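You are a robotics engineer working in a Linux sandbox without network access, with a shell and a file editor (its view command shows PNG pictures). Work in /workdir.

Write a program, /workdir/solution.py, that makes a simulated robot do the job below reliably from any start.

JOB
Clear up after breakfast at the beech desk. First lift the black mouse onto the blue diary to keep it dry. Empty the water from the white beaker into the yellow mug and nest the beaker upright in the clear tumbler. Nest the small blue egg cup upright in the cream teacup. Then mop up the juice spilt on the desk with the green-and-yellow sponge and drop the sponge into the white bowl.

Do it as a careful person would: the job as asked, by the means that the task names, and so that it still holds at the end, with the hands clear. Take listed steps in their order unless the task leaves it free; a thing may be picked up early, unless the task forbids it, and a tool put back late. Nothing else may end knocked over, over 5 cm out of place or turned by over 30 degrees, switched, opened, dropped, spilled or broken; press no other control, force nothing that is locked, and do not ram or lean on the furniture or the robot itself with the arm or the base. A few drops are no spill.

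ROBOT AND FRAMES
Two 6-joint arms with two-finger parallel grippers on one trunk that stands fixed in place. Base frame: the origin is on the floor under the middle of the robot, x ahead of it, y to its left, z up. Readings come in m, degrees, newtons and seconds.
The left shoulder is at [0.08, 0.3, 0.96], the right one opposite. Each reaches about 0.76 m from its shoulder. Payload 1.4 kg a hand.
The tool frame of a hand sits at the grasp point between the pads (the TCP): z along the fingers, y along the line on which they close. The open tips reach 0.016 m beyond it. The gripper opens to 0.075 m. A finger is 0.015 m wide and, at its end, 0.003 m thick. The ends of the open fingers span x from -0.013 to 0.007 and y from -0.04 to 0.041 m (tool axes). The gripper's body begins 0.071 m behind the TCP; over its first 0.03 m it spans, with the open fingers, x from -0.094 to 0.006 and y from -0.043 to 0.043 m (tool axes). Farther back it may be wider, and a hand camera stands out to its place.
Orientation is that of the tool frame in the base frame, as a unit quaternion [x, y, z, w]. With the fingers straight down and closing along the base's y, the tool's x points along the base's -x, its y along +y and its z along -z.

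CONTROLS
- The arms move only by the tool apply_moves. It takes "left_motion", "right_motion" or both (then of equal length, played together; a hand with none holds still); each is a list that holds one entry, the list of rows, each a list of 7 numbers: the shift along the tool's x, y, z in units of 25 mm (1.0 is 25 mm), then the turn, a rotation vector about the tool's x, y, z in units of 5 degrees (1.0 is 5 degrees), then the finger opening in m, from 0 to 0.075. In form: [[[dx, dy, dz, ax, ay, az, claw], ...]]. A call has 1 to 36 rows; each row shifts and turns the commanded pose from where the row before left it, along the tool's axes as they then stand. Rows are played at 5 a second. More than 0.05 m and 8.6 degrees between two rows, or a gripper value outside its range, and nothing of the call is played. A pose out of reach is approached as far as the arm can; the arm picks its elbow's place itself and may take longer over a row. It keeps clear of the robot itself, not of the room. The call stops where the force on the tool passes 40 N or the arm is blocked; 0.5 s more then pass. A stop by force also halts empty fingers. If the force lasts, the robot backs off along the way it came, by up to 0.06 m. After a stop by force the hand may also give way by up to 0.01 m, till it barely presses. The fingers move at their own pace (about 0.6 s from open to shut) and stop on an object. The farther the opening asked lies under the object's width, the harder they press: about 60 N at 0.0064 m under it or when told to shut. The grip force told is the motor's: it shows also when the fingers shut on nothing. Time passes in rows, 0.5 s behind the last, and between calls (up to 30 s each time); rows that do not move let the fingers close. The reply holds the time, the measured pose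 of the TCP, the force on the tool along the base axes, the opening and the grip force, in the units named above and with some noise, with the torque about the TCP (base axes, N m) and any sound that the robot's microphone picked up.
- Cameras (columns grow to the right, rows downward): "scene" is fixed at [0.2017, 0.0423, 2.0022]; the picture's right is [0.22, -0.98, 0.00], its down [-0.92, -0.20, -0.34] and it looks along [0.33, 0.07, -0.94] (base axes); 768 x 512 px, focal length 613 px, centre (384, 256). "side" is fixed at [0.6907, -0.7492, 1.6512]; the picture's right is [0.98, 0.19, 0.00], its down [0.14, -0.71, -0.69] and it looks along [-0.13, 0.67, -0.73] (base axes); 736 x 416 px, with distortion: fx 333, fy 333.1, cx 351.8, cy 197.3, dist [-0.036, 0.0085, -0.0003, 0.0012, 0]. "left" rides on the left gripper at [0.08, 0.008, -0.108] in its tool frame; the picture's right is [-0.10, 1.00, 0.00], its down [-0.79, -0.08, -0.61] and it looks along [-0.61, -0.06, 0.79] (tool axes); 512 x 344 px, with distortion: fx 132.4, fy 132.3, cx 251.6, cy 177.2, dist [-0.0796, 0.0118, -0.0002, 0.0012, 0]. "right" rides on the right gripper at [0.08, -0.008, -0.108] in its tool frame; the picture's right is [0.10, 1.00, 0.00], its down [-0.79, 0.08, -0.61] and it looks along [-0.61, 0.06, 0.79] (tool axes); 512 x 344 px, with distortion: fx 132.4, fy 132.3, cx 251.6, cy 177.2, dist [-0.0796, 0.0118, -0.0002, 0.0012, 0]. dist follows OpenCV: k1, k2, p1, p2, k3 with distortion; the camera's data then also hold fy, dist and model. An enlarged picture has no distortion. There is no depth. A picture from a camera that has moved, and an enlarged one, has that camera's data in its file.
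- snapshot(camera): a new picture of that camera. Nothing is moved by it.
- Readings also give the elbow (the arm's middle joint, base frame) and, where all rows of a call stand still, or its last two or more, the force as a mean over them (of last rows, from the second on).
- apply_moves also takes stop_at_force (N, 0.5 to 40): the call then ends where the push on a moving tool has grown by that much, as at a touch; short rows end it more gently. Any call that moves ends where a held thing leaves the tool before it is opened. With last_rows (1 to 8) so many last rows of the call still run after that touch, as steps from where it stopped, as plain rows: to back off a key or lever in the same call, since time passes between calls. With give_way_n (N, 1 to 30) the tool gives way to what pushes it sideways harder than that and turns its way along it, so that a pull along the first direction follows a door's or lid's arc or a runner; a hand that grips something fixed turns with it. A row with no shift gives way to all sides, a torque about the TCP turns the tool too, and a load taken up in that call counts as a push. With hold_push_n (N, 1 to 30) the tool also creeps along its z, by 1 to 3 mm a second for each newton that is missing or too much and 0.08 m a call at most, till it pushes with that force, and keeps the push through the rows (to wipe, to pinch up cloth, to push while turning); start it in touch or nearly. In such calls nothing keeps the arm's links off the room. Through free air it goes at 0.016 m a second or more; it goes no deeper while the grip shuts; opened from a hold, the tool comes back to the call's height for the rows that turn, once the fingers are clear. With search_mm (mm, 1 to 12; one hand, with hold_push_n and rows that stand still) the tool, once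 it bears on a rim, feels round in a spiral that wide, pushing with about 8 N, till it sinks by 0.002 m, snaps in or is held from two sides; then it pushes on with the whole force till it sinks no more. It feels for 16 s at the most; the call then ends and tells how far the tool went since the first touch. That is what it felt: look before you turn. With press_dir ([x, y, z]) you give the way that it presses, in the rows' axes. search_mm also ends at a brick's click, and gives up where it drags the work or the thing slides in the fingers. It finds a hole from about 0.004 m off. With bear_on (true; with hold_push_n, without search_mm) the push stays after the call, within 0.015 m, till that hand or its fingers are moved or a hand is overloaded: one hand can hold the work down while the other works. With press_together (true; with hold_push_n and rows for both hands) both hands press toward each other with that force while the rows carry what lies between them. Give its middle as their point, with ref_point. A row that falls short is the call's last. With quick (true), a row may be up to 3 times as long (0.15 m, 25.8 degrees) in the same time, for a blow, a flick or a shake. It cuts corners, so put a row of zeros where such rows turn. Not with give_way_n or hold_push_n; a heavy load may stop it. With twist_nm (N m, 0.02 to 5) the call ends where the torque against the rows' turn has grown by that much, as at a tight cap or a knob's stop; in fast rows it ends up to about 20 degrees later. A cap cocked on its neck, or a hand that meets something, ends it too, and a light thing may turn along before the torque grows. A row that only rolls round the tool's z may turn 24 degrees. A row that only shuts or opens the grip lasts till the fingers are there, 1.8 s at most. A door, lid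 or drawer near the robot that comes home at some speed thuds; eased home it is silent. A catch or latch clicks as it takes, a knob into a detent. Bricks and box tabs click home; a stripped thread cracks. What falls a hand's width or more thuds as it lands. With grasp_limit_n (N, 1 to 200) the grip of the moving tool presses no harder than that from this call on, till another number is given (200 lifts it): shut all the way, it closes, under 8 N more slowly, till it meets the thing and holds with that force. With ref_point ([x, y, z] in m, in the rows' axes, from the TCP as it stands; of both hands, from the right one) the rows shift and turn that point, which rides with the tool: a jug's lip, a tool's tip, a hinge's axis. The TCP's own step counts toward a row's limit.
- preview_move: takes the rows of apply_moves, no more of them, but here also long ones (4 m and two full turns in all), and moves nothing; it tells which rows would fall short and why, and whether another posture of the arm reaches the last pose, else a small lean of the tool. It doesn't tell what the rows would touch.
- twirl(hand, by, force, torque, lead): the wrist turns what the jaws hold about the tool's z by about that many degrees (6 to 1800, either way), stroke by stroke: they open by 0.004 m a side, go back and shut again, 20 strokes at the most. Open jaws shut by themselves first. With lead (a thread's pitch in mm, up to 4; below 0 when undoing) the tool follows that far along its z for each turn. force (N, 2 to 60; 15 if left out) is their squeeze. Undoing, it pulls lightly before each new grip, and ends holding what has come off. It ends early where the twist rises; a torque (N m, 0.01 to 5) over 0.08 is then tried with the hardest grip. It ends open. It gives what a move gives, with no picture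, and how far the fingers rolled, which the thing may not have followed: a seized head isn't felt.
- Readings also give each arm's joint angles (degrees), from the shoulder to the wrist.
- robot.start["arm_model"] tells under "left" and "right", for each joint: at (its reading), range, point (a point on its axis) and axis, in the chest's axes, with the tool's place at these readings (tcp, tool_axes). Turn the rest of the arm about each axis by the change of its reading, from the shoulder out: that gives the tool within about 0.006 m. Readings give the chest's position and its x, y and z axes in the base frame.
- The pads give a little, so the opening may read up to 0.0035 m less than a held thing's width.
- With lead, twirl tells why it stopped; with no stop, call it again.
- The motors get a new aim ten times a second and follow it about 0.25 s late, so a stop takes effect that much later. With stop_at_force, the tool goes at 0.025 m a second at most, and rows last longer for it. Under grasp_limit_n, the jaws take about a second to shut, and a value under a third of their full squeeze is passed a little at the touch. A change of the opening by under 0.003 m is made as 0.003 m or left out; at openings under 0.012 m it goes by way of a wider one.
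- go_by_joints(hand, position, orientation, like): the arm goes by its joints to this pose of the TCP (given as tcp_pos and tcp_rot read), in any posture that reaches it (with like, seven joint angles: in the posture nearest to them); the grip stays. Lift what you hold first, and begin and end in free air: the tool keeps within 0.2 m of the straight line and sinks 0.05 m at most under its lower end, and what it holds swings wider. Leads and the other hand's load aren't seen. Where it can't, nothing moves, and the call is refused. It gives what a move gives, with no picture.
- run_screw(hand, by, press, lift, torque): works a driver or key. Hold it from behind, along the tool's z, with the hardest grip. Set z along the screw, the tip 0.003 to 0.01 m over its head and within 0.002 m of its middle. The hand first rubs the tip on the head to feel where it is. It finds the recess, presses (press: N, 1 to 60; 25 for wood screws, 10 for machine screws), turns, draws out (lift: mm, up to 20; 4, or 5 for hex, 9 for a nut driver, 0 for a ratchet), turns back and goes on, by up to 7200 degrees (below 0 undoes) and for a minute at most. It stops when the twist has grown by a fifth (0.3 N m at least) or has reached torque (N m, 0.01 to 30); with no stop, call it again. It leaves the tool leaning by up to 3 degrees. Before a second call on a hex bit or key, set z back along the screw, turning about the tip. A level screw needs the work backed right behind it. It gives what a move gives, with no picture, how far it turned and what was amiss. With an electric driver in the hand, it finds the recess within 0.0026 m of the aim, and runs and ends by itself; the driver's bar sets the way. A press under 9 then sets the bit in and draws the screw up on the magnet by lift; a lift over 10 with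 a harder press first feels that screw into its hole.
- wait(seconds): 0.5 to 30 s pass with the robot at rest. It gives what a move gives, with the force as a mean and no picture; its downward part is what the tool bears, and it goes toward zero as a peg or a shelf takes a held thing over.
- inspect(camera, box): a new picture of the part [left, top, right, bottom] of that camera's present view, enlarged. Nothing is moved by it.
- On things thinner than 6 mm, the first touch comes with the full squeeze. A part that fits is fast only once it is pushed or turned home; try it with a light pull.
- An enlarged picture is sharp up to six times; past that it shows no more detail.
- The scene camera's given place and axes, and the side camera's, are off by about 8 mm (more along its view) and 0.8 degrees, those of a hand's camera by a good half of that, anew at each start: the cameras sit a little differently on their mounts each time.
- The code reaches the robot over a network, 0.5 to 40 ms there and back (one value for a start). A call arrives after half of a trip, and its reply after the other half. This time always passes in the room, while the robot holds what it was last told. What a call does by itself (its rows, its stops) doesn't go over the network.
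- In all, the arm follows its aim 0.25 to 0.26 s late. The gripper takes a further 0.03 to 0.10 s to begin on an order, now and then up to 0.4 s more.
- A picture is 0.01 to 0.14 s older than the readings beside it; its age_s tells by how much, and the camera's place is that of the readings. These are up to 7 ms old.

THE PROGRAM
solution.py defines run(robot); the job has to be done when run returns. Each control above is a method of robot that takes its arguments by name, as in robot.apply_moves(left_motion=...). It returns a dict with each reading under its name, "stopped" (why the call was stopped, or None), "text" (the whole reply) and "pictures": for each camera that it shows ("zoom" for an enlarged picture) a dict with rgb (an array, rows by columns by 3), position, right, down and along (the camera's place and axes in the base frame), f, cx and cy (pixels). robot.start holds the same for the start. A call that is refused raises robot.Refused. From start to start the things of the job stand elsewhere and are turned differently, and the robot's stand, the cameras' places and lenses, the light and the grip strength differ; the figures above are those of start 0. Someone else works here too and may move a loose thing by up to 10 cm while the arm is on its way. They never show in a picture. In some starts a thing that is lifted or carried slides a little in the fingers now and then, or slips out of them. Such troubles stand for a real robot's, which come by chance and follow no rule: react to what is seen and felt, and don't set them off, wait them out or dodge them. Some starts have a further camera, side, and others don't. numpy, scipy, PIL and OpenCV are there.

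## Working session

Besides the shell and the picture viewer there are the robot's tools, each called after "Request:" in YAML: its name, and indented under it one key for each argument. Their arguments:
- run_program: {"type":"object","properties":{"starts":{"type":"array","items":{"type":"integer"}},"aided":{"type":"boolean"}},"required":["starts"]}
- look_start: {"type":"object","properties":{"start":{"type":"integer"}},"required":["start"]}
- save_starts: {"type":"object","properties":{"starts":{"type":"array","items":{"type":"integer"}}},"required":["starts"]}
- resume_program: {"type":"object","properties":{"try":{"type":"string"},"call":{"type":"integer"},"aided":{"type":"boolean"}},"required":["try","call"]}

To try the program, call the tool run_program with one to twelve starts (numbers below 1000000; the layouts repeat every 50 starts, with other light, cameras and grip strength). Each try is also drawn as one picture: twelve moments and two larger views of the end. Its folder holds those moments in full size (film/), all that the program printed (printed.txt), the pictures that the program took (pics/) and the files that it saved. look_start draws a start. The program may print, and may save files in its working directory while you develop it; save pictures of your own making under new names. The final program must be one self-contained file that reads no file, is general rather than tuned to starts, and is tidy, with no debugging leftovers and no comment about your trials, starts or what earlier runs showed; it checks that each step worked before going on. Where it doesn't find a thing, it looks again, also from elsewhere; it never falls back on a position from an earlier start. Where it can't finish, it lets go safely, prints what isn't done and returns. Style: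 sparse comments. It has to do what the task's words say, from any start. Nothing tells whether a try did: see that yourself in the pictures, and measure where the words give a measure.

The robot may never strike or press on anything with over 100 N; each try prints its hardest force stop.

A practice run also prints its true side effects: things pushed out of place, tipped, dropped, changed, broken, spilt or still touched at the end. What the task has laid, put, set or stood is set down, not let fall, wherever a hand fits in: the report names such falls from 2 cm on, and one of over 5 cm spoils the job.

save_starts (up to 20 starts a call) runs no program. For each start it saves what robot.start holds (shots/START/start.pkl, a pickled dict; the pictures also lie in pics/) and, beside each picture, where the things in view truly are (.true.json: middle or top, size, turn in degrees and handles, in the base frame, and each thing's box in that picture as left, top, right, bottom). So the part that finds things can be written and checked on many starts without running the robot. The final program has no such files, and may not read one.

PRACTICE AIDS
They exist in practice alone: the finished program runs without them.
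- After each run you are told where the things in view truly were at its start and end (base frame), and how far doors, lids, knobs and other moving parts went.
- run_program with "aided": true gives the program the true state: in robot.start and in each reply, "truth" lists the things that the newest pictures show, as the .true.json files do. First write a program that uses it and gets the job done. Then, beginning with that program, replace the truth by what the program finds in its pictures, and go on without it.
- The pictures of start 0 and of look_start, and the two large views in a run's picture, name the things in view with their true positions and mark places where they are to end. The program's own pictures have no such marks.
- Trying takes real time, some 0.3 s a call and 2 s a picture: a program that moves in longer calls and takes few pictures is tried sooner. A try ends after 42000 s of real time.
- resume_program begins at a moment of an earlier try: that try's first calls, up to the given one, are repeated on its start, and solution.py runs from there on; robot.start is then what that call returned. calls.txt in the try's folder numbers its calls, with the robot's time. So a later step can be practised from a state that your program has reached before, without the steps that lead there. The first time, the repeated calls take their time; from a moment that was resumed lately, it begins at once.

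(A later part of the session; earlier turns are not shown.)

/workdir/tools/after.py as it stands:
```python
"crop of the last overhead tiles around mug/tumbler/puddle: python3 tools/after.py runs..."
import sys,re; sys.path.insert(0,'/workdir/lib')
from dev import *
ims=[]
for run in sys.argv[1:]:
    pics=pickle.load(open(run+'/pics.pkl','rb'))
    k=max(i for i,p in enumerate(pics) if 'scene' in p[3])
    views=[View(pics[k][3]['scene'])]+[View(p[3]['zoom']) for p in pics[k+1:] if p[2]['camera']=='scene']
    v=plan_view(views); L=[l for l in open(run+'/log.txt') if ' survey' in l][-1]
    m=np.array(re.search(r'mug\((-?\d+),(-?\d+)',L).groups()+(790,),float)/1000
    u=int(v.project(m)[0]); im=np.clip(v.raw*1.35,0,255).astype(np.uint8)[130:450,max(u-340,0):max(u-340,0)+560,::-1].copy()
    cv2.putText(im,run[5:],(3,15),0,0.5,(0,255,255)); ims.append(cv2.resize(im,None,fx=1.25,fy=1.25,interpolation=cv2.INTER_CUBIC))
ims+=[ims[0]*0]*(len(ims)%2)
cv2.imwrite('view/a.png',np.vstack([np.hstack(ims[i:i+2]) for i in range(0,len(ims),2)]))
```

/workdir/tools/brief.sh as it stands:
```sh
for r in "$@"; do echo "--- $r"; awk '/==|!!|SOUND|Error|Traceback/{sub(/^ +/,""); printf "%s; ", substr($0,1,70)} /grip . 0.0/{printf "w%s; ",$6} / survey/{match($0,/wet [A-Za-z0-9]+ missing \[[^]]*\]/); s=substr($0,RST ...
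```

Request:
run_program:
  starts: [58,61,63,66,69,70,71,75]
  aided: true

```text
start 58: the program ran to its end; ended at 225 s after 182 calls; force stops 0; side effects: none; picture: runs/021_start58/film.png
truly, at the start (base frame, m): computer mouse middle [0.639, -0.239, 0.81], turned 106.0 degrees; diary middle [0.525, -0.387, 0.8], turned 2.0 degrees; tape water cup middle [0.66, 0.095, 0.835], turned 12.0 degrees; mug middle [0.528, 0.088, 0.837], turned 146.0 degrees; tumbler middle [0.528, 0.234, 0.836], turned -91.0 degrees; egg cup middle [0.526, -0.245, 0.821], turned -108.0 degrees; teacup middle [0.651, -0.108, 0.821], turned -82.0 degrees; sponge middle [0.701, 0.381, 0.806]; cereal bowl middle [0.621, 0.56, 0.824], turned -167.0 degrees; audio lead middle [0.726, -0.301, 0.792]; keyboard key y middle [0.768, 0.216, 0.817], slid to -0.0 (shut 0.0, open 0.002); keyboard space key middle [0.743, 0.132, 0.818], slid to -0.0 (shut 0.0, open 0.002); keyboard key x middle [0.768, 0.196, 0.817], slid to -0.0 (shut 0.0, open 0.002); keyboard key c middle [0.768, 0.177, 0.818], slid to -0.0 (shut 0.0, open 0.002); keyboard minus key middle [0.751, -0.133, 0.82], slid to -0.0 (shut 0.0, open 0.002); keyboard key v middle [0.768, 0.157, 0.818], slid to -0.0 (shut 0.0, open 0.002)
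truly, at the end (base frame, m): computer mouse middle [0.537, -0.387, 0.83], turned 89.0 degrees; diary middle [0.525, -0.387, 0.8], turned 3.0 degrees; tape water cup middle [0.531, 0.234, 0.847], turned 24.0 degrees; mug middle [0.528, 0.088, 0.837], turned 146.0 degrees; tumbler middle [0.528, 0.234, 0.836], turned -91.0 degrees; egg cup middle [0.649, -0.096, 0.828], turned -95.0 degrees; teacup middle [0.651, -0.108, 0.821], turned -82.0 degrees; sponge middle [0.623, 0.561, 0.83]; cereal bowl middle [0.621, 0.56, 0.824], turned -167.0 degrees; audio lead middle [0.726, -0.301, 0.792]
truly, parts that move: keyboard key y slides from 0 (shut) to 2 (open) mm: -0 at the start, -0 to -0 on the way, -0 at the end; keyboard space key slides from 0 (shut) to 2 (open) mm: -0 at the start, -0 to -0 on the way, -0 at the end; keyboard key x slides from 0 (shut) to 2 (open) mm: -0 at the start, -0 to -0 on the way, -0 at the end; keyboard key c slides from 0 (shut) to 2 (open) mm: -0 at the start, -0 to -0 on the way, -0 at the end; keyboard minus key slides from 0 (shut) to 2 (open) mm: -0 at the start, -0 to -0 on the way, -0 at the end; keyboard key v slides from 0 (shut) to 2 (open) mm: -0 at the start, -0 to -0 on the way, -0 at the end; keyboard plus key slides from 0 (shut) to 2 (open) mm: -0 at the start, -0 to -0 on the way, -0 at the end; keyboard right key slides from 0 (shut) to 2 (open) mm: -0 at the start, -0 to -0 on the way, -0 at the end
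All done.
sim 224 real 4071

start 61: the program ran to its end; ended at 271 s after 216 calls; force stops 0; side effects: none; picture: runs/021_start61/film.png
truly, at the start (base frame, m): computer mouse middle [0.644, -0.311, 0.81], turned 172.0 degrees; diary middle [0.525, -0.487, 0.8], turned 2.0 degrees; tape water cup middle [0.616, 0.013, 0.835], turned -41.0 degrees; mug middle [0.509, -0.01, 0.837], turned 93.0 degrees; tumbler middle [0.515, 0.147, 0.836], turned 81.0 degrees; egg cup middle [0.552, -0.304, 0.821], turned -28.0 degrees; teacup middle [0.609, -0.136, 0.821], turned -11.0 degrees; sponge middle [0.65, 0.239, 0.806]; cereal bowl middle [0.53, 0.525, 0.824], turned -76.0 degrees; audio lead middle [0.726, -0.401, 0.792]; keyboard minus key middle [0.751, -0.233, 0.82], slid to -0.0 (shut 0.0, open 0.002); keyboard plus key middle [0.751, -0.193, 0.82], slid to -0.0 (shut 0.0, open 0.002); keyboard right key middle [0.779, -0.233, 0.82], slid to -0.0 (shut 0.0, open 0.002); keyboard left key middle [0.779, -0.193, 0.82], slid to -0.0 (shut 0.0, open 0.002); memory stick dock middle [0.76, 0.48, 0.802], turned -90.0 degrees; keyboard key y middle [0.768, 0.116, 0.817], slid to -0.0 (shut 0.0, open 0.002)
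truly, at the end (base frame, m): computer mouse middle [0.537, -0.489, 0.83], turned 89.0 degrees; diary middle [0.525, -0.487, 0.8], turned 8.0 degrees; tape water cup middle [0.518, 0.146, 0.847], turned -38.0 degrees; mug middle [0.509, -0.01, 0.837], turned 93.0 degrees; tumbler middle [0.515, 0.147, 0.836], turned 81.0 degrees; egg cup middle [0.597, -0.134, 0.828], turned -10.0 degrees; teacup middle [0.609, -0.136, 0.821], turned -11.0 degrees; sponge middle [0.533, 0.525, 0.831]; cereal bowl middle [0.53, 0.525, 0.824], turned -76.0 degrees
truly, parts that move: keyboard minus key slides from 0 (shut) to 2 (open) mm: -0 at the start, -0 to -0 on the way, -0 at the end; keyboard plus key slides from 0 (shut) to 2 (open) mm: -0 at the start, -0 to -0 on the way, -0 at the end; keyboard right key slides from 0 (shut) to 2 (open) mm: -0 at the start, -0 to -0 on the way, -0 at the end; keyboard left key slides from 0 (shut) to 2 (open) mm: -0 at the start, -0 to -0 on the way, -0 at the end; keyboard key y slides from 0 (shut) to 2 (open) mm: -0 at the start, -0 to -0 on the way, -0 at the end; keyboard down key slides from 0 (shut) to 2 (open) mm: -0 at the start, -0 to -0 on the way, -0 at the end; keyboard up key slides from 0 (shut) to 2 (open) mm: -0 at the start, -0 to -0 on the way, -0 at the end; keyboard key x slides from 0 (shut) to 2 (open) mm: -0 at the start, -0 to -0 on the way, -0 at the end
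All done.
sim 271 real 4315

start 63: the program ran to its end; ended at 246 s after 193 calls; force stops 0; side effects: none; picture: runs/021_start63/film.png
truly, at the start (base frame, m): computer mouse middle [0.633, -0.243, 0.81], turned -100.0 degrees; diary middle [0.525, -0.387, 0.8], turned 2.0 degrees; tape water cup middle [0.531, 0.123, 0.835], turned 146.0 degrees; mug middle [0.629, 0.01, 0.837], turned 172.0 degrees; tumbler middle [0.562, 0.239, 0.836], turned -69.0 degrees; egg cup middle [0.482, -0.233, 0.821], turned 15.0 degrees; teacup middle [0.633, -0.121, 0.821], turned 101.0 degrees; sponge middle [0.633, 0.392, 0.806]; cereal bowl middle [0.558, 0.562, 0.824], turned 47.0 degrees; audio lead middle [0.726, -0.301, 0.792]; keyboard key y middle [0.768, 0.216, 0.817], slid to -0.0 (shut 0.0, open 0.002); keyboard space key middle [0.743, 0.132, 0.818], slid to -0.0 (shut 0.0, open 0.002); keyboard key x middle [0.768, 0.196, 0.817], slid to -0.0 (shut 0.0, open 0.002); keyboard minus key middle [0.751, -0.133, 0.82], slid to -0.0 (shut 0.0, open 0.002); keyboard key c middle [0.768, 0.177, 0.818], slid to -0.0 (shut 0.0, open 0.002); keyboard key v middle [0.768, 0.157, 0.818], slid to -0.0 (shut 0.0, open 0.002)
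truly, at the end (base frame, m): computer mouse middle [0.542, -0.388, 0.83], turned -86.0 degrees; diary middle [0.525, -0.387, 0.8], turned 7.0 degrees; tape water cup middle [0.565, 0.239, 0.847], turned 158.0 degrees; mug middle [0.629, 0.01, 0.837], turned 172.0 degrees; tumbler middle [0.562, 0.239, 0.836], turned -69.0 degrees; egg cup middle [0.636, -0.133, 0.828], turned 22.0 degrees; teacup middle [0.633, -0.121, 0.821], turned 102.0 degrees; sponge middle [0.558, 0.561, 0.83]; cereal bowl middle [0.558, 0.562, 0.824], turned 47.0 degrees; audio lead middle [0.726, -0.301, 0.792]
truly, parts that move: keyboard key y slides from 0 (shut) to 2 (open) mm: -0 at the start, -0 to -0 on the way, -0 at the end; keyboard space key slides from 0 (shut) to 2 (open) mm: -0 at the start, -0 to -0 on the way, -0 at the end; keyboard key x slides from 0 (shut) to 2 (open) mm: -0 at the start, -0 to -0 on the way, -0 at the end; keyboard minus key slides from 0 (shut) to 2 (open) mm: -0 at the start, -0 to -0 on the way, -0 at the end; keyboard key c slides from 0 (shut) to 2 (open) mm: -0 at the start, -0 to -0 on the way, -0 at the end; keyboard key v slides from 0 (shut) to 2 (open) mm: -0 at the start, -0 to -0 on the way, -0 at the end; keyboard plus key slides from 0 (shut) to 2 (open) mm: -0 at the start, -0 to -0 on the way, -0 at the end; keyboard right key slides from 0 (shut) to 2 (open) mm: -0 at the start, -0 to -0 on the way, -0 at the end
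All done.
sim 246 real 4269

start 66: the program ran to its end; ended at 235 s after 188 calls; force stops 0; side effects: none; picture: runs/021_start66/film.png
truly, at the start (base frame, m): computer mouse middle [0.625, -0.346, 0.81], turned 70.0 degrees; diary middle [0.525, -0.487, 0.8], turned 2.0 degrees; tape water cup middle [0.575, 0.162, 0.835], turned -79.0 degrees; mug middle [0.547, -0.052, 0.837], turned -10.0 degrees; tumbler middle [0.544, 0.065, 0.836], turned 8.0 degrees; egg cup middle [0.501, -0.284, 0.821], turned -117.0 degrees; teacup middle [0.614, -0.21, 0.821], turned -179.0 degrees; sponge middle [0.703, 0.247, 0.806]; cereal bowl middle [0.634, 0.484, 0.824], turned -93.0 degrees; audio lead middle [0.726, -0.401, 0.792]; keyboard minus key middle [0.751, -0.233, 0.82], slid to -0.0 (shut 0.0, open 0.002); keyboard plus key middle [0.751, -0.193, 0.82], slid to -0.0 (shut 0.0, open 0.002); keyboard right key middle [0.779, -0.233, 0.82], slid to -0.0 (shut 0.0, open 0.002); keyboard left key middle [0.779, -0.193, 0.82], slid to -0.0 (shut 0.0, open 0.002); memory stick dock middle [0.76, 0.48, 0.802], turned -90.0 degrees; keyboard down key middle [0.807, -0.233, 0.82], slid to -0.0 (shut 0.0, open 0.002)
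truly, at the end (base frame, m): computer mouse middle [0.536, -0.486, 0.83], turned 89.0 degrees; diary middle [0.525, -0.487, 0.8], turned 3.0 degrees; tape water cup middle [0.546, 0.065, 0.847], turned -90.0 degrees; mug middle [0.547, -0.052, 0.837], turned -10.0 degrees; tumbler middle [0.544, 0.065, 0.836], turned 8.0 degrees; egg cup middle [0.626, -0.21, 0.828], turned -121.0 degrees; teacup middle [0.614, -0.21, 0.821], turned -179.0 degrees; sponge middle [0.636, 0.484, 0.83]; cereal bowl middle [0.634, 0.484, 0.824], turned -93.0 degrees
truly, parts that move: keyboard minus key slides from 0 (shut) to 2 (open) mm: -0 at the start, -0 to -0 on the way, -0 at the end; keyboard plus key slides from 0 (shut) to 2 (open) mm: -0 at the start, -0 to -0 on the way, -0 at the end; keyboard right key slides from 0 (shut) to 2 (open) mm: -0 at the start, -0 to -0 on the way, -0 at the end; keyboard left key slides from 0 (shut) to 2 (open) mm: -0 at the start, -0 to -0 on the way, -0 at the end; keyboard down key slides from 0 (shut) to 2 (open) mm: -0 at the start, -0 to -0 on the way, -0 at the end; keyboard up key slides from 0 (shut) to 2 (open) mm: -0 at the start, -0 to -0 on the way, -0 at the end; keyboard key y slides from 0 (shut) to 2 (open) mm: -0 at the start, -0 to -0 on the way, -0 at the end; keyboard key x slides from 0 (shut) to 2 (open) mm: -0 at the start, -0 to -0 on the way, -0 at the end
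All done.
sim 235 real 4173

start 69: the program ran to its end; ended at 226 s after 176 calls; force stops 0; side effects: none; picture: runs/021_start69/film.png
truly, at the start (base frame, m): computer mouse middle [0.6, -0.222, 0.81], turned 97.0 degrees; diary middle [0.525, -0.387, 0.8], turned 2.0 degrees; tape water cup middle [0.657, 0.196, 0.835], turned -109.0 degrees; mug middle [0.501, 0.113, 0.837], turned -79.0 degrees; tumbler middle [0.531, 0.251, 0.836], turned -76.0 degrees; egg cup middle [0.489, -0.205, 0.821], turned 176.0 degrees; teacup middle [0.601, -0.121, 0.821], turned 174.0 degrees; sponge middle [0.661, 0.332, 0.806]; cereal bowl middle [0.613, 0.635, 0.824], turned -15.0 degrees; audio lead middle [0.726, -0.301, 0.792]; keyboard key y middle [0.768, 0.216, 0.817], slid to -0.0 (shut 0.0, open 0.002); keyboard space key middle [0.743, 0.132, 0.818], slid to -0.0 (shut 0.0, open 0.002); keyboard key x middle [0.768, 0.196, 0.817], slid to -0.0 (shut 0.0, open 0.002); keyboard key c middle [0.768, 0.177, 0.818], slid to -0.0 (shut 0.0, open 0.002); keyboard minus key middle [0.751, -0.133, 0.82], slid to -0.0 (shut 0.0, open 0.002); keyboard key v middle [0.768, 0.157, 0.818], slid to -0.0 (shut 0.0, open 0.002)
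truly, at the end (base frame, m): computer mouse middle [0.534, -0.387, 0.83], turned 96.0 degrees; diary middle [0.525, -0.387, 0.8], turned 3.0 degrees; tape water cup middle [0.539, 0.248, 0.847], turned -62.0 degrees; mug middle [0.501, 0.113, 0.837], turned -79.0 degrees; tumbler middle [0.537, 0.248, 0.836], turned -73.0 degrees; egg cup middle [0.613, -0.122, 0.828], turned -177.0 degrees; teacup middle [0.601, -0.121, 0.821], turned 174.0 degrees; sponge middle [0.613, 0.633, 0.83]; cereal bowl middle [0.613, 0.635, 0.824], turned -15.0 degrees; audio lead middle [0.726, -0.301, 0.792]
truly, parts that move: keyboard key y slides from 0 (shut) to 2 (open) mm: -0 at the start, -0 to -0 on the way, -0 at the end; keyboard space key slides from 0 (shut) to 2 (open) mm: -0 at the start, -0 to -0 on the way, -0 at the end; keyboard key x slides from 0 (shut) to 2 (open) mm: -0 at the start, -0 to -0 on the way, -0 at the end; keyboard key c slides from 0 (shut) to 2 (open) mm: -0 at the start, -0 to -0 on the way, -0 at the end; keyboard minus key slides from 0 (shut) to 2 (open) mm: -0 at the start, -0 to -0 on the way, -0 at the end; keyboard key v slides from 0 (shut) to 2 (open) mm: -0 at the start, -0 to -0 on the way, -0 at the end; keyboard plus key slides from 0 (shut) to 2 (open) mm: -0 at the start, -0 to -0 on the way, -0 at the end; keyboard right key slides from 0 (shut) to 2 (open) mm: -0 at the start, -0 to -0 on the way, -0 at the end
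All done.
sim 225 real 4160

start 70: the program ran to its end; ended at 246 s after 193 calls; force stops 0; side effects: none; picture: runs/021_start70/film.png
truly, at the start (base frame, m): computer mouse middle [0.617, -0.34, 0.81], turned -89.0 degrees; diary middle [0.525, -0.487, 0.8], turned 2.0 degrees; tape water cup middle [0.651, 0.033, 0.835], turned 87.0 degrees; mug middle [0.524, 0.019, 0.837], turned -5.0 degrees; tumbler middle [0.604, 0.154, 0.836], turned 135.0 degrees; egg cup middle [0.511, -0.36, 0.821], turned -141.0 degrees; teacup middle [0.558, -0.209, 0.821], turned -47.0 degrees; sponge middle [0.639, 0.278, 0.806]; cereal bowl middle [0.603, 0.534, 0.824], turned 102.0 degrees; memory stick dock middle [0.76, 0.48, 0.802], turned -90.0 degrees; keyboard key y middle [0.768, 0.116, 0.817], slid to -0.0 (shut 0.0, open 0.002); amplifier middle [0.634, 0.59, 0.696], turned -90.0 degrees; audio lead middle [0.726, -0.401, 0.792]; keyboard key x middle [0.768, 0.096, 0.817], slid to -0.0 (shut 0.0, open 0.002); keyboard key a middle [0.791, 0.123, 0.817], slid to -0.0 (shut 0.0, open 0.002); keyboard key c middle [0.768, 0.077, 0.818], slid to -0.0 (shut 0.0, open 0.002)
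truly, at the end (base frame, m): computer mouse middle [0.538, -0.489, 0.83], turned -90.0 degrees; diary middle [0.525, -0.487, 0.8], turned 8.0 degrees; tape water cup middle [0.608, 0.154, 0.847], turned 106.0 degrees; mug middle [0.524, 0.019, 0.837], turned -5.0 degrees; tumbler middle [0.604, 0.154, 0.836], turned 135.0 degrees; egg cup middle [0.55, -0.2, 0.828], turned -122.0 degrees; teacup middle [0.558, -0.209, 0.821], turned -47.0 degrees; sponge middle [0.605, 0.535, 0.831]; cereal bowl middle [0.603, 0.534, 0.824], turned 102.0 degrees
truly, parts that move: keyboard key y slides from 0 (shut) to 2 (open) mm: -0 at the start, -0 to -0 on the way, -0 at the end; keyboard key x slides from 0 (shut) to 2 (open) mm: -0 at the start, -0 to -0 on the way, -0 at the end; keyboard key a slides from 0 (shut) to 2 (open) mm: -0 at the start, -0 to -0 on the way, -0 at the end; keyboard key c slides from 0 (shut) to 2 (open) mm: -0 at the start, -0 to -0 on the way, -0 at the end; keyboard key s slides from 0 (shut) to 2 (open) mm: -0 at the start, -0 to -0 on the way, -0 at the end; keyboard space key slides from 0 (shut) to 2 (open) mm: -0 at the start, -0 to -0 on the way, -0 at the end; keyboard key v slides from 0 (shut) to 2 (open) mm: -0 at the start, -0 to -0 on the way, -0 at the end; keyboard minus key slides from 0 (shut) to 2 (open) mm: -0 at the start, -0 to -0 on the way, -0 at the end
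All done.
sim 246 real 4417

start 71: the program ran to its end; ended at 235 s after 190 calls; force stops 0; side effects: none; picture: runs/021_start71/film.png
truly, at the start (base frame, m): computer mouse middle [0.608, -0.302, 0.81], turned 36.0 degrees; diary middle [0.525, -0.437, 0.8], turned 2.0 degrees; tape water cup middle [0.598, 0.116, 0.835], turned 84.0 degrees; mug middle [0.563, -0.022, 0.837], turned -7.0 degrees; tumbler middle [0.499, 0.162, 0.836], turned -161.0 degrees; egg cup middle [0.505, -0.259, 0.821], turned -98.0 degrees; teacup middle [0.55, -0.149, 0.821], turned 163.0 degrees; sponge middle [0.675, 0.342, 0.806]; cereal bowl middle [0.561, 0.471, 0.824], turned 88.0 degrees; audio lead middle [0.726, -0.351, 0.792]; keyboard minus key middle [0.751, -0.183, 0.82], slid to -0.0 (shut 0.0, open 0.002); keyboard plus key middle [0.751, -0.143, 0.82], slid to -0.0 (shut 0.0, open 0.002); keyboard key y middle [0.768, 0.166, 0.817], slid to -0.0 (shut 0.0, open 0.002); keyboard right key middle [0.779, -0.183, 0.82], slid to -0.0 (shut 0.0, open 0.002); keyboard key x middle [0.768, 0.146, 0.817], slid to -0.0 (shut 0.0, open 0.002); keyboard space key middle [0.743, 0.082, 0.818], slid to -0.0 (shut 0.0, open 0.002)
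truly, at the end (base frame, m): computer mouse middle [0.537, -0.438, 0.83], turned 89.0 degrees; diary middle [0.525, -0.437, 0.8], turned 5.0 degrees; tape water cup middle [0.503, 0.163, 0.847], turned 59.0 degrees; mug middle [0.563, -0.022, 0.837], turned -7.0 degrees; tumbler middle [0.499, 0.162, 0.836], turned -161.0 degrees; egg cup middle [0.562, -0.153, 0.828], turned -86.0 degrees; teacup middle [0.55, -0.15, 0.821], turned 163.0 degrees; sponge middle [0.563, 0.472, 0.831]; cereal bowl middle [0.561, 0.471, 0.824], turned 88.0 degrees
truly, parts that move: keyboard minus key slides from 0 (shut) to 2 (open) mm: -0 at the start, -0 to -0 on the way, -0 at the end; keyboard plus key slides from 0 (shut) to 2 (open) mm: -0 at the start, -0 to -0 on the way, -0 at the end; keyboard key y slides from 0 (shut) to 2 (open) mm: -0 at the start, -0 to -0 on the way, -0 at the end; keyboard right key slides from 0 (shut) to 2 (open) mm: -0 at the start, -0 to -0 on the way, -0 at the end; keyboard key x slides from 0 (shut) to 2 (open) mm: -0 at the start, -0 to -0 on the way, -0 at the end; keyboard space key slides from 0 (shut) to 2 (open) mm: -0 at the start, -0 to -0 on the way, -0 at the end; keyboard left key slides from 0 (shut) to 2 (open) mm: -0 at the start, -0 to -0 on the way, -0 at the end; keyboard down key slides from 0 (shut) to 2 (open) mm: -0 at the start, -0 to -0 on the way, -0 at the end
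All done.
sim 235 real 4190

start 75: the program ran to its end; ended at 294 s after 220 calls; force stops 0; side effects: none; picture: runs/021_start75/film.png
truly, at the start (base frame, m): computer mouse middle [0.624, -0.281, 0.81], turned -93.0 degrees; diary middle [0.525, -0.437, 0.8], turned 2.0 degrees; tape water cup middle [0.545, 0.097, 0.835], turned 70.0 degrees; mug middle [0.627, -0.02, 0.837], turned 26.0 degrees; tumbler middle [0.641, 0.205, 0.836], turned -33.0 degrees; egg cup middle [0.486, -0.298, 0.821], turned -80.0 degrees; teacup middle [0.533, -0.157, 0.821], turned 7.0 degrees; sponge middle [0.65, 0.329, 0.806]; cereal bowl middle [0.563, 0.584, 0.824], turned 156.0 degrees; audio lead middle [0.726, -0.351, 0.792]; keyboard minus key middle [0.751, -0.183, 0.82], slid to -0.0 (shut 0.0, open 0.002); keyboard plus key middle [0.751, -0.143, 0.82], slid to -0.0 (shut 0.0, open 0.002); keyboard key y middle [0.768, 0.166, 0.817], slid to -0.0 (shut 0.0, open 0.002); keyboard right key middle [0.779, -0.183, 0.82], slid to -0.0 (shut 0.0, open 0.002); keyboard key x middle [0.768, 0.146, 0.817], slid to -0.0 (shut 0.0, open 0.002); keyboard space key middle [0.743, 0.082, 0.818], slid to -0.0 (shut 0.0, open 0.002)
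truly, at the end (base frame, m): computer mouse middle [0.542, -0.437, 0.83], turned -90.0 degrees; diary middle [0.525, -0.437, 0.8], turned 5.0 degrees; tape water cup middle [0.643, 0.202, 0.847], turned 89.0 degrees; mug middle [0.627, -0.02, 0.837], turned 26.0 degrees; tumbler middle [0.641, 0.205, 0.836], turned -33.0 degrees; egg cup middle [0.521, -0.16, 0.828], turned -56.0 degrees; teacup middle [0.533, -0.158, 0.821], turned 7.0 degrees; sponge middle [0.565, 0.585, 0.83]; cereal bowl middle [0.563, 0.584, 0.824], turned 156.0 degrees
truly, parts that move: keyboard minus key slides from 0 (shut) to 2 (open) mm: -0 at the start, -0 to -0 on the way, -0 at the end; keyboard plus key slides from 0 (shut) to 2 (open) mm: -0 at the start, -0 to -0 on the way, -0 at the end; keyboard key y slides from 0 (shut) to 2 (open) mm: -0 at the start, -0 to -0 on the way, -0 at the end; keyboard right key slides from 0 (shut) to 2 (open) mm: -0 at the start, -0 to -0 on the way, -0 at the end; keyboard key x slides from 0 (shut) to 2 (open) mm: -0 at the start, -0 to -0 on the way, -0 at the end; keyboard space key slides from 0 (shut) to 2 (open) mm: -0 at the start, -0 to -0 on the way, -0 at the end; keyboard left key slides from 0 (shut) to 2 (open) mm: -0 at the start, -0 to -0 on the way, -0 at the end; keyboard down key slides from 0 (shut) to 2 (open) mm: -0 at the start, -0 to -0 on the way, -0 at the end
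Not done: the mouse is not on or in the diary (the diary is not to be seen)
sim 294 real 4294
```

```bash
cd /workdir; export OMP_NUM_THREADS=1; bash tools/brief.sh runs/021_start* | cut -c1-260; python3 tools/after.py runs/021_start*; sed -n 1,400p src/c_view.py
```

```text
--- runs/021_start58
[s001 wet 828]
24.0 grasp right mouse; w64.6; 37.9 put right diary; [s012 wet 828]
53.6 grasp left beaker; w62.3; 69.4 pour left ; 101.7 put left tumbler; [s026 wet 838]
119.2 grasp right egg cup; w48.3; 134.5 put right teacup; [s036 wet 838]
153.3 grasp left sponge; w36.9; 171.4 mop left ; 171.4 wipe left ; 190.9 wipe left ; [s045 wet 0 missing ['sponge']]
205.0 put left bowl; [s049 wet 0]
--- runs/021_start61
[s001 wet 829]
24.2 nudge right mouse; [s007 wet 832]
44.3 grasp right mouse; w64.8; 60.7 put right diary; [s016 wet 832]
76.6 grasp left beaker; w62.6; 97.2 pour left ; 129.1 put left tumbler; [s031 wet 832]
145.3 grasp right egg cup; w47.9; 159.8 put right teacup; [s041 wet 840]
177.8 nudge left sponge; [s045 wet 840]
201.1 grasp left sponge; w38.2; 218.7 mop left ; 218.7 wipe left ; 237.7 wipe left ; [s054 wet 0 missing ['sponge']]
252.4 put left bowl; [s058 wet 0]
--- runs/021_start63
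[s001 wet 771]
24.7 grasp right mouse; w64.6; 38.5 put right diary; [s012 wet 771]
54.9 grasp left beaker; w63.2; 70.3 pour left ; 101.3 put left tumbler; [s025 wet 819]
117.7 grasp right egg cup; w47.2; 132.2 put right teacup; [s035 wet 819]
151.0 nudge left sponge; [s039 wet 848]
175.9 grasp left sponge; w35.8; 193.4 mop left ; 193.4 wipe left ; 212.4 wipe left ; [s048 wet 0 missing ['sponge']]
227.2 put left bowl; [s052 wet 0]
--- runs/021_start66
[s001 wet None]
24.1 grasp right mouse; w64.0; 37.3 put right diary; [s012 wet None]
53.8 grasp left beaker; w63.1; 72.2 pour left ; 105.2 put left tumbler; [s026 wet 844]
120.9 grasp right egg cup; 126.8 !! Trouble the egg cup is not where it was; [s029 wet 844]
129.3 grasp right egg cup; w47.1; 144.0 put right teacup; [s039 wet 844]
163.3 grasp left sponge; w34.1; 181.5 mop left ; 181.5 wipe left ; 200.6 wipe left ; [s048 wet 0 missing ['sponge']]
215.4 put left bowl; [s052 wet 0]
--- runs/021_start69
[s001 wet 851]
23.1 grasp right mouse; w64.5; 36.4 put right diary; [s012 wet 851]
51.8 grasp left beaker; w62.4; 68.1 pour left ; 101.7 put left tumbler; [s026 wet 853]
118.1 grasp right egg cup; w46.7; 132.3 put right teacup; [s036 wet 853]
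150.9 grasp left sponge; w33.5; 169.1 mop left ; 169.1 wipe left ; 188.7 wipe left ; [s045 wet 0 missing ['sponge']]
203.8 put left bowl; [s049 wet 0]
--- runs/021_start70
[s001 wet 831]
23.8 grasp right mouse; w64.9; 37.6 put right diary; [s012 wet 832]
54.2 grasp left beaker; w63.2; 70.8 pour left ; 101.5 put left tumbler; [s025 wet 834]
117.2 grasp right egg cup; w46.9; 131.8 put right teacup; [s035 wet 834]
148.7 nudge left sponge; [s039 wet 835]
173.4 grasp left sponge; w37.4; 191.3 mop left ; 191.3 wipe left ; 210.7 wipe left ; [s048 wet 0 missing ['sponge']]
225.5 put left bowl; [s052 wet 0]
--- runs/021_start71
[s001 wet 828]
23.7 grasp right mouse; w64.3; 36.4 put right diary; [s012 wet 830]
52.8 grasp left beaker; w62.0; 68.0 pour left ; 102.5 put left tumbler; 111.7 !! Trouble the tumbler is not where it was; [s026 wet 830 missing ['beaker']]
116.1 put left tumbler; [s030 wet 830]
132.8 grasp right egg cup; w47.2; 147.3 put right teacup; [s040 wet 861]
165.6 grasp left sponge; w38.1; 183.1 mop left ; 183.1 wipe left ; 202.3 wipe left ; [s049 wet 0 missing ['sponge']]
217.1 put left bowl; [s053 wet 0]
--- runs/021_start75
[s001 wet 831]
23.9 grasp right mouse; w64.8; 40.0 put right diary; [s013 wet 845 missing ['diary']]
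111.1 !! Trouble the diary is not to be seen; [s020 wet 856 missing ['diary']]
[s021 wet 856 missing ['diary']]
111.1 grasp left beaker; w63.1; 130.8 pour left ; 163.1 put left tumbler; [s034 wet 856 missing ['diary']]
180.3 grasp right egg cup; 186.4 !! Trouble the egg cup is not where it was; [s037 wet 856]
188.9 grasp right egg cup; w47.5; 204.3 put right teacup; [s047 wet 856 missing ['diary']]
221.5 grasp left sponge; w34.3; 239.7 mop left ; 239.7 wipe left ; 259.1 wipe left ; [s056 wet 0 missing ['diary', 'sponge']]
273.9 put left bowl; [s060 wet 0 missing ['diary']]


# ---------------------------------------------------------------- pictures

class View:
    """An undistorted picture with its camera, and how much each pixel looks like each colour."""

    def __init__(self, picture):
        self.raw = picture["rgb"].astype(np.float32)
        self.rgb = cv2.GaussianBlur(self.raw, (0, 0), 0.7)
        self.size = np.array(self.rgb.shape[1::-1])
        self.f = float(picture["f"])
        self.centre = np.array([picture["cx"], picture["cy"]], float) - 0.5
        self.p = np.array(picture["position"], float)
        self.R = Rotation.from_matrix(np.array([picture[k] for k in ("right", "down", "along")]).T).as_matrix()
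        self.hidden = np.zeros(self.rgb.shape[:2], np.float32)

    def like(self):
        return colours(self.rgb)

    def project(self, points):
        c = (points - self.p) @ self.R
        return c[..., :2] / np.maximum(c[..., 2:], 1e-3) * self.f + self.centre

    def depth(self, points):
        return (points - self.p) @ self.R[:, 2]

    def rays(self, uv):
        xy = (np.asarray(uv, float) - self.centre) / self.f
        return np.concatenate([xy, np.ones_like(xy[..., :1])], -1) @ self.R.T

    def on_plane(self, uv, z):
        rays = self.rays(uv)
        return self.p + rays * (z - self.p[2]) / rays[..., 2:]

    def within(self, uv, margin=0):
        return np.all((uv >= margin) & (uv <= self.size - 1 - margin), -1)

    def shift(self, by, rotation, pivot):
        self.p = pivot + rotation @ (self.p - pivot) + by
        self.R = rotation @ self.R


def sample(image, uv, outside=None):
    flat = np.ascontiguousarray(uv.reshape(-1, uv.shape[-2], 2) if uv.ndim > 2 else uv[None], np.float32)
    border = cv2.BORDER_REPLICATE if outside is None else cv2.BORDER_CONSTANT
    got = cv2.remap(image, flat, None, cv2.INTER_LINEAR, borderMode=border, borderValue=outside or 0)
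    return got.reshape(uv.shape[:-1] + image.shape[2:])


def disc(radius):
    return cv2.getStructuringElement(cv2.MORPH_ELLIPSE, (2 * radius + 1, 2 * radius + 1))


def colours(rgb):
    hue, sat, val = cv2.split(cv2.cvtColor(rgb / 255, cv2.COLOR_RGB2HSV))

    def band(low, high, soft):
        return ramp(hue, low - soft, low) * ramp(hue, high + soft, high)

    like = {
        "wood": band(22, 37, 5) * ramp(sat, 0.3, 0.42) * ramp(val, 0.1, 0.18),
        "yellow": band(45, 65, 5) * ramp(sat, 0.35, 0.55) * ramp(val, 0.08, 0.15),
        "blue": band(210, 245, 12) * ramp(sat, 0.25, 0.42) * ramp(val, 0.08, 0.16),
        "green": band(95, 170, 20) * ramp(sat, 0.22, 0.4) * ramp(val, 0.04, 0.09),
        "white": ramp(sat, 0.42, 0.28) * ramp(val, 0.14, 0.24),
    }
    like["foam"] = np.maximum(like["green"], like["yellow"])
    like["yellow cup"] = np.maximum(like["yellow"], 0.5 * like["white"])
    like["blue cup"] = np.maximum(like["blue"], 0.5 * like["white"])
    like["black"] = ramp(val, 0.36, 0.22) * np.maximum(ramp(sat, 0.5, 0.35), ramp(val, 0.16, 0.1))
    return {k: v.astype(np.float32) for k, v in like.items()}


def hull_of(view, points):
    points = points[view.depth(points) > 0.01]
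    if len(points) < 6:
        return None
    uv = view.project(points)
    order = cv2.convexHull(uv.astype(np.float32), returnPoints=False)[:, 0]
    return (points[order], uv[order]) if len(order) > 2 else None


def paint(view, mask, points):
    hull = hull_of(view, points)
    if hull:
        cv2.fillConvexPoly(mask, np.round(np.clip(hull[1], -8000, 8000) * 4).astype(np.int32), 1, shift=2)


def outline(view, thing, spacing=5.0):
    """Points on a thing's silhouette within the picture, with their outward normals there."""
    hulls = [h for h in (hull_of(view, piece) for piece in thing.pieces()) if h]
    points, normals = [np.zeros((0, 3))], [np.zeros((0, 2))]
    for k, (X, uv) in enumerate(hulls):
        side = np.roll(uv, -1, 0) - uv
        along = np.r_[0, np.cumsum(norm(side))]
        at = np.arange(0.5, along[-1], max(along[-1] / 600, spacing))
        i = np.searchsorted(along, at) - 1
        t = (at - along[i]) / (along[i + 1] - along[i])
        A, B = X[i], np.roll(X, -1, 0)[i]
        t = (t * view.depth(A) / (t * view.depth(A) + (1 - t) * view.depth(B)))[:, None]
        P = A * (1 - t) + B * t
        keep = view.within(view.project(P), 4) & (view.depth(P) > 0.03)
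        if thing.name.startswith("finger"):
            keep &= P[:, 2] > -0.007
        if len(hulls) == 2:
            other = hulls[1 - k][1].astype(np.float32)
            keep &= np.array([cv2.pointPolygonTest(other, tuple(u), True) < -3 for u in view.project(P).tolist()], bool)
            height = (P - thing.p) @ thing.R[:, 2]
            keep &= np.abs(height - 0.02) > 0.0095
        points.append(P[keep])
        normals.append(unit(side[i][keep][:, ::-1] * [1, -1]))
    return np.concatenate(points), np.concatenate(normals)


def clear_outlines(view, things, only=None):
    """The outlines without what nearer things or the robot hide."""
    mask = view.hidden.copy()
    found = {}
    for thing in sorted(things, key=lambda t: (t.name == "diary", norm((t.p + t.top) / 2 - view.p))):
        for piece in thing.handle_piece():
            paint(view, mask, piece)
        P, n = outline(view, thing) if only in (None, thing.name) else ((), ())
        if len(P):
            uv = view.project(P)
            free = sample(mask, np.stack([uv - 3 * n, uv + 4 * n])).max(0) < 0.5
            if free.sum() > 7:
                found[thing.name] = P[free], n[free]
        if thing.name != "tumbler":
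            for piece in thing.pieces():
                paint(view, mask, piece)
    return found


def edge_offsets(view, uv, normals, colour, reach):
    """How far along each normal the thing's edge lies, and how plain it is."""
    step = max(1.0, reach / 16)
    s = np.arange(-np.ceil(reach / step) - 4, np.ceil(reach / step) + 5) * step
    line = uv[:, None] + normals[:, None] * s[None, :, None]
    sideways = normals[:, None, ::-1] * [1, -1]
    rgb = sum(sample(view.rgb, line + sideways * k) for k in (-1.5, 0, 1.5)) / 3
    change = norm(rgb[:, 2:] - rgb[:, :-2]) / (0.25 * norm(rgb[:, 2:] + rgb[:, :-2]) + 40)
    like = sample(view.like[colour], line)
    inner = (like[:, :-8] + like[:, 1:-7] + like[:, 2:-6]) / 3
    outer = (like[:, 8:] + like[:, 7:-1] + like[:, 6:-2]) / 3
    middle = change[:, 3:-3]
    peak = (middle >= change[:, 2:-4]) & (middle >= change[:, 4:-2])
    plain = np.minimum(middle / 0.2, 1) * (0.25 + 0.75 * inner) * (1 - 0.6 * outer) * peak
    best = np.argmax(plain * np.exp(-0.7 * (s[4:-4] / reach) ** 2) * (1 + 0.2 * middle), 1)
    i = np.arange(len(uv))
    a, b, c = change[i, best + 2], change[i, best + 3], change[i, best + 4]
    fine = np.clip(0.5 * (a - c) / np.minimum(a - 2 * b + c, -1e-6), -0.5, 0.5)
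    return s[best + 4] + fine * step, plain[i, best]


def slopes(view, points, normals):
    """Change of the picture place along the normal for a shift of each point."""
    c = (points - view.p) @ view.R
    g = np.c_[normals, -np.sum(normals * c[:, :2], 1) / c[:, 2]] * view.f / c[:, 2:]
    return g @ view.R.T


def tumbler_lines(view, thing, spacing=5.0):
    """Points on the glass's dark rim, with their normals in the picture."""
    ring = level(np.arange(0, 360, 4.0))
    P = thing.top + ring * TUMBLER_RIM - UP * 0.0008
    uv = view.project(P)
    n = unit((view.project(P + np.cross(UP, ring) * 0.001) - uv)[:, ::-1] * [1, -1])
    keep = view.within(uv, 4) & (view.depth(P) > 0.03)
    if keep.any():
        keep &= sample(view.hidden, uv) < 0.5
    return P[keep], n[keep]


def line_offsets(view, uv, normals, width, reach):
    """How far along each normal a thin line lies, dark or glinting, and how plain it is."""
    half = int(np.clip(round(0.5 * width + 1.5), 2, 8))
    s = np.arange(-np.ceil(reach) - half - 1, np.ceil(reach) + half + 2)
    line = uv[:, None] + normals[:, None] * s[None, :, None]
    sideways = normals[:, None, ::-1] * [1, -1]
    rgb = sum(sample(view.rgb, line + sideways * k) for k in (-1.5, 0, 1.5)) / 3
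    before, here, after = rgb[:, :-2 * half], rgb[:, half:-half], rgb[:, 2 * half:]
    ridge = np.sum((here - before) * (here - after), -1)
    ridge = np.sqrt(np.maximum(ridge, 0)) / (0.25 * norm(before + after) + 40)
    ridge = cv2.GaussianBlur(ridge, (5, 1), 0.3 * half)
    peak = (ridge[:, 1:-1] >= ridge[:, :-2]) & (ridge[:, 1:-1] >= ridge[:, 2:])
    at = s[half + 1:-half - 1]
    best = np.argmax(ridge[:, 1:-1] * peak * np.exp(-0.7 * (at / reach) ** 2), 1)
    i = np.arange(len(uv))
    a, b, c = ridge[i, best], ridge[i, best + 1], ridge[i, best + 2]
    fine = np.clip(0.5 * (a - c) / np.minimum(a - 2 * b + c, -1e-6), -0.5, 0.5)
    return at[best] + fine, np.minimum(b / 0.2, 1) * peak[i, best]


def measure(view, things, reach, only=None):
    """For each thing in sight: outline points, their slopes, edge offsets and plainness."""
    found = {}
    for name, (P, n) in clear_outlines(view, things, only).items():
        if name != "tumbler":
            found[name] = (P, slopes(view, P, n), *edge_offsets(view, view.project(P), n, COLOUR[name], reach))
    for thing in things:
        if thing.name == "tumbler" and only in (None, "tumbler") and view.p[2] > thing.top[2] + 0.3 * norm((view.p - thing.p)[:2]):
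            P, n = tumbler_lines(view, thing)
            if len(P) > 7:
                width = 0.0025 * view.f / view.depth(thing.top)
                found[thing.name] = (P, slopes(view, P, n), *line_offsets(view, view.project(P), n, width, reach))
    return found


def search(view, things, camera, pivot):
    """The shift and turn of the view that best lays the things on their colours."""
    groups = []
    for name, (P, n) in clear_outlines(view, things).items():
        if COLOUR[name]:
            pick = np.linspace(0, len(P) - 1, min(len(P), 36)).astype(int)
            pixel = (n[pick] @ view.R[:, :2].T) * (view.depth(P[pick]) / view.f)[:, None]
            groups.append((COLOUR[name], P[pick], pixel, min(len(P) / 40, 1.0)))
    best = np.zeros(6)
    if not groups:
        return best
    random = np.random.default_rng(0)
    inverse, spread, middle = np.linalg.inv(camera), camera * 1.5, best
    for blur, count in ((7, 1500), (5, 700), (4, 500), (3, 400), (2, 400), (1.5, 300)):
        tries = np.r_[[best, np.zeros(6)], random.multivariate_normal(middle, spread, count)]
        rotations = turn(tries[:, 3:]) @ view.R
        places = pivot + turn(tries[:, 3:]) @ (view.p - pivot) + tries[:, :3]
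        score = -0.012 * np.sum(tries @ inverse * tries, 1)
        maps = {c: cv2.GaussianBlur(view.like[c], (0, 0), blur) for c in {g[0] for g in groups}}
        for colour, P, pixel, weight in groups:
            c = (np.r_[P - pixel * (blur + 1), P + pixel * (blur + 1)] - places[:, None]) @ rotations
            like = sample(maps[colour], c[..., :2] / np.maximum(c[..., 2:], 1e-3) * view.f + view.centre)
            score += weight * (like[:, :len(P)] - like[:, len(P):]).mean(1)
        elite = tries[np.argsort(-score)[:30]]
        best, middle = elite[0], elite[:10].mean(0)
        spread = np.cov(elite.T) + camera * 0.004
    return best


def fit(view, things, loose, camera=None, pivot=None, reaches=(9, 7, 5, 4, 3, 3), start=None, only=None):
    """Moves the view and the things till the outlines lie on the edges.

    loose gives, by name, how far a thing may shift and turn (six spreads); camera is the covariance of
    the view's shift and turn about pivot. Returns each thing's share of matched outline and the
    covariance that is left for the view.
    """
    free = [t for t in things if t.name in loose]
    size = 6 + 6 * len(free)
    prior = np.zeros((size, size))
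    prior[:6, :6] = np.eye(6) * 1e12 if camera is None else np.linalg.inv(camera)
    for k, thing in enumerate(free):
        block = slice(6 + 6 * k, 12 + 6 * k)
        prior[block, block] = np.diag(1 / (np.array(loose[thing.name]) + 1e-6) ** 2)
    pivot = view.p.copy() if pivot is None else np.array(pivot)
    gone, normal, share = np.zeros(size), prior, {}
    if start is not None:
        gone[:6] = start
        view.shift(start[:3], turn(start[3:]), pivot)
        pivot = pivot + start[:3]
    for reach in reaches:
        blocks = []
        for name, (P, g, offset, plain) in measure(view, things, reach, only).items():
            J = np.zeros((len(P), size))
            J[:, :6] = -np.c_[g, np.cross(P - pivot, g)]
            for k, thing in enumerate(free):
                if thing.name == name:
                    J[:, 6 + 6 * k:12 + 6 * k] = np.c_[g, np.cross(P - thing.p, g)]
            spread = np.hypot(0.7, 0.0005 * norm(g))
            blocks.append((name, J, offset, plain, spread))
        step, share = np.zeros(size), {}
        for soften in (1.0, 0.6, 0.4, 0.3):
            normal, pull = prior.copy(), -prior @ gone
            for name, J, offset, plain, spread in blocks:
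                miss = offset - J @ step
                trust = plain / (1 + (miss / np.maximum(soften * reach * 0.6, 1.3 * spread)) ** 2) ** 2
                w = trust * min(1, 25 / len(J)) / np.maximum(spread, 0.15 * reach) ** 2
                normal += J.T @ (J * w[:, None])
                pull += J.T @ (w * offset)
                share[name] = (float(np.mean((np.abs(miss) < 2 * spread) & (plain > 0.2))), len(J))
            step = np.linalg.solve(normal, pull)
        gone += step
        view.shift(step[:3], turn(step[3:6]), pivot)
        pivot = pivot + step[:3]
        for k, thing in enumerate(free):
            thing.p = thing.p + step[6 + 6 * k:9 + 6 * k]
            thing.R = turn(step[9 + 6 * k:12 + 6 * k]) @ thing.R
    return share, np.linalg.inv(normal)[:6, :6]


def agreement(view, things, only=None):
    """For each thing in sight: the share of its outline that lies on an edge of its colour, and the outline's size."""
    found = {}
    for name, (P, g, offset, plain) in measure(view, things, 4, only).items():
        near = np.abs(offset) < 2 * np.hypot(0.7, 0.0005 * norm(g))
        found[name] = float(np.mean(near * ramp(plain, 0.08, 0.35))), len(P)
    return found
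```

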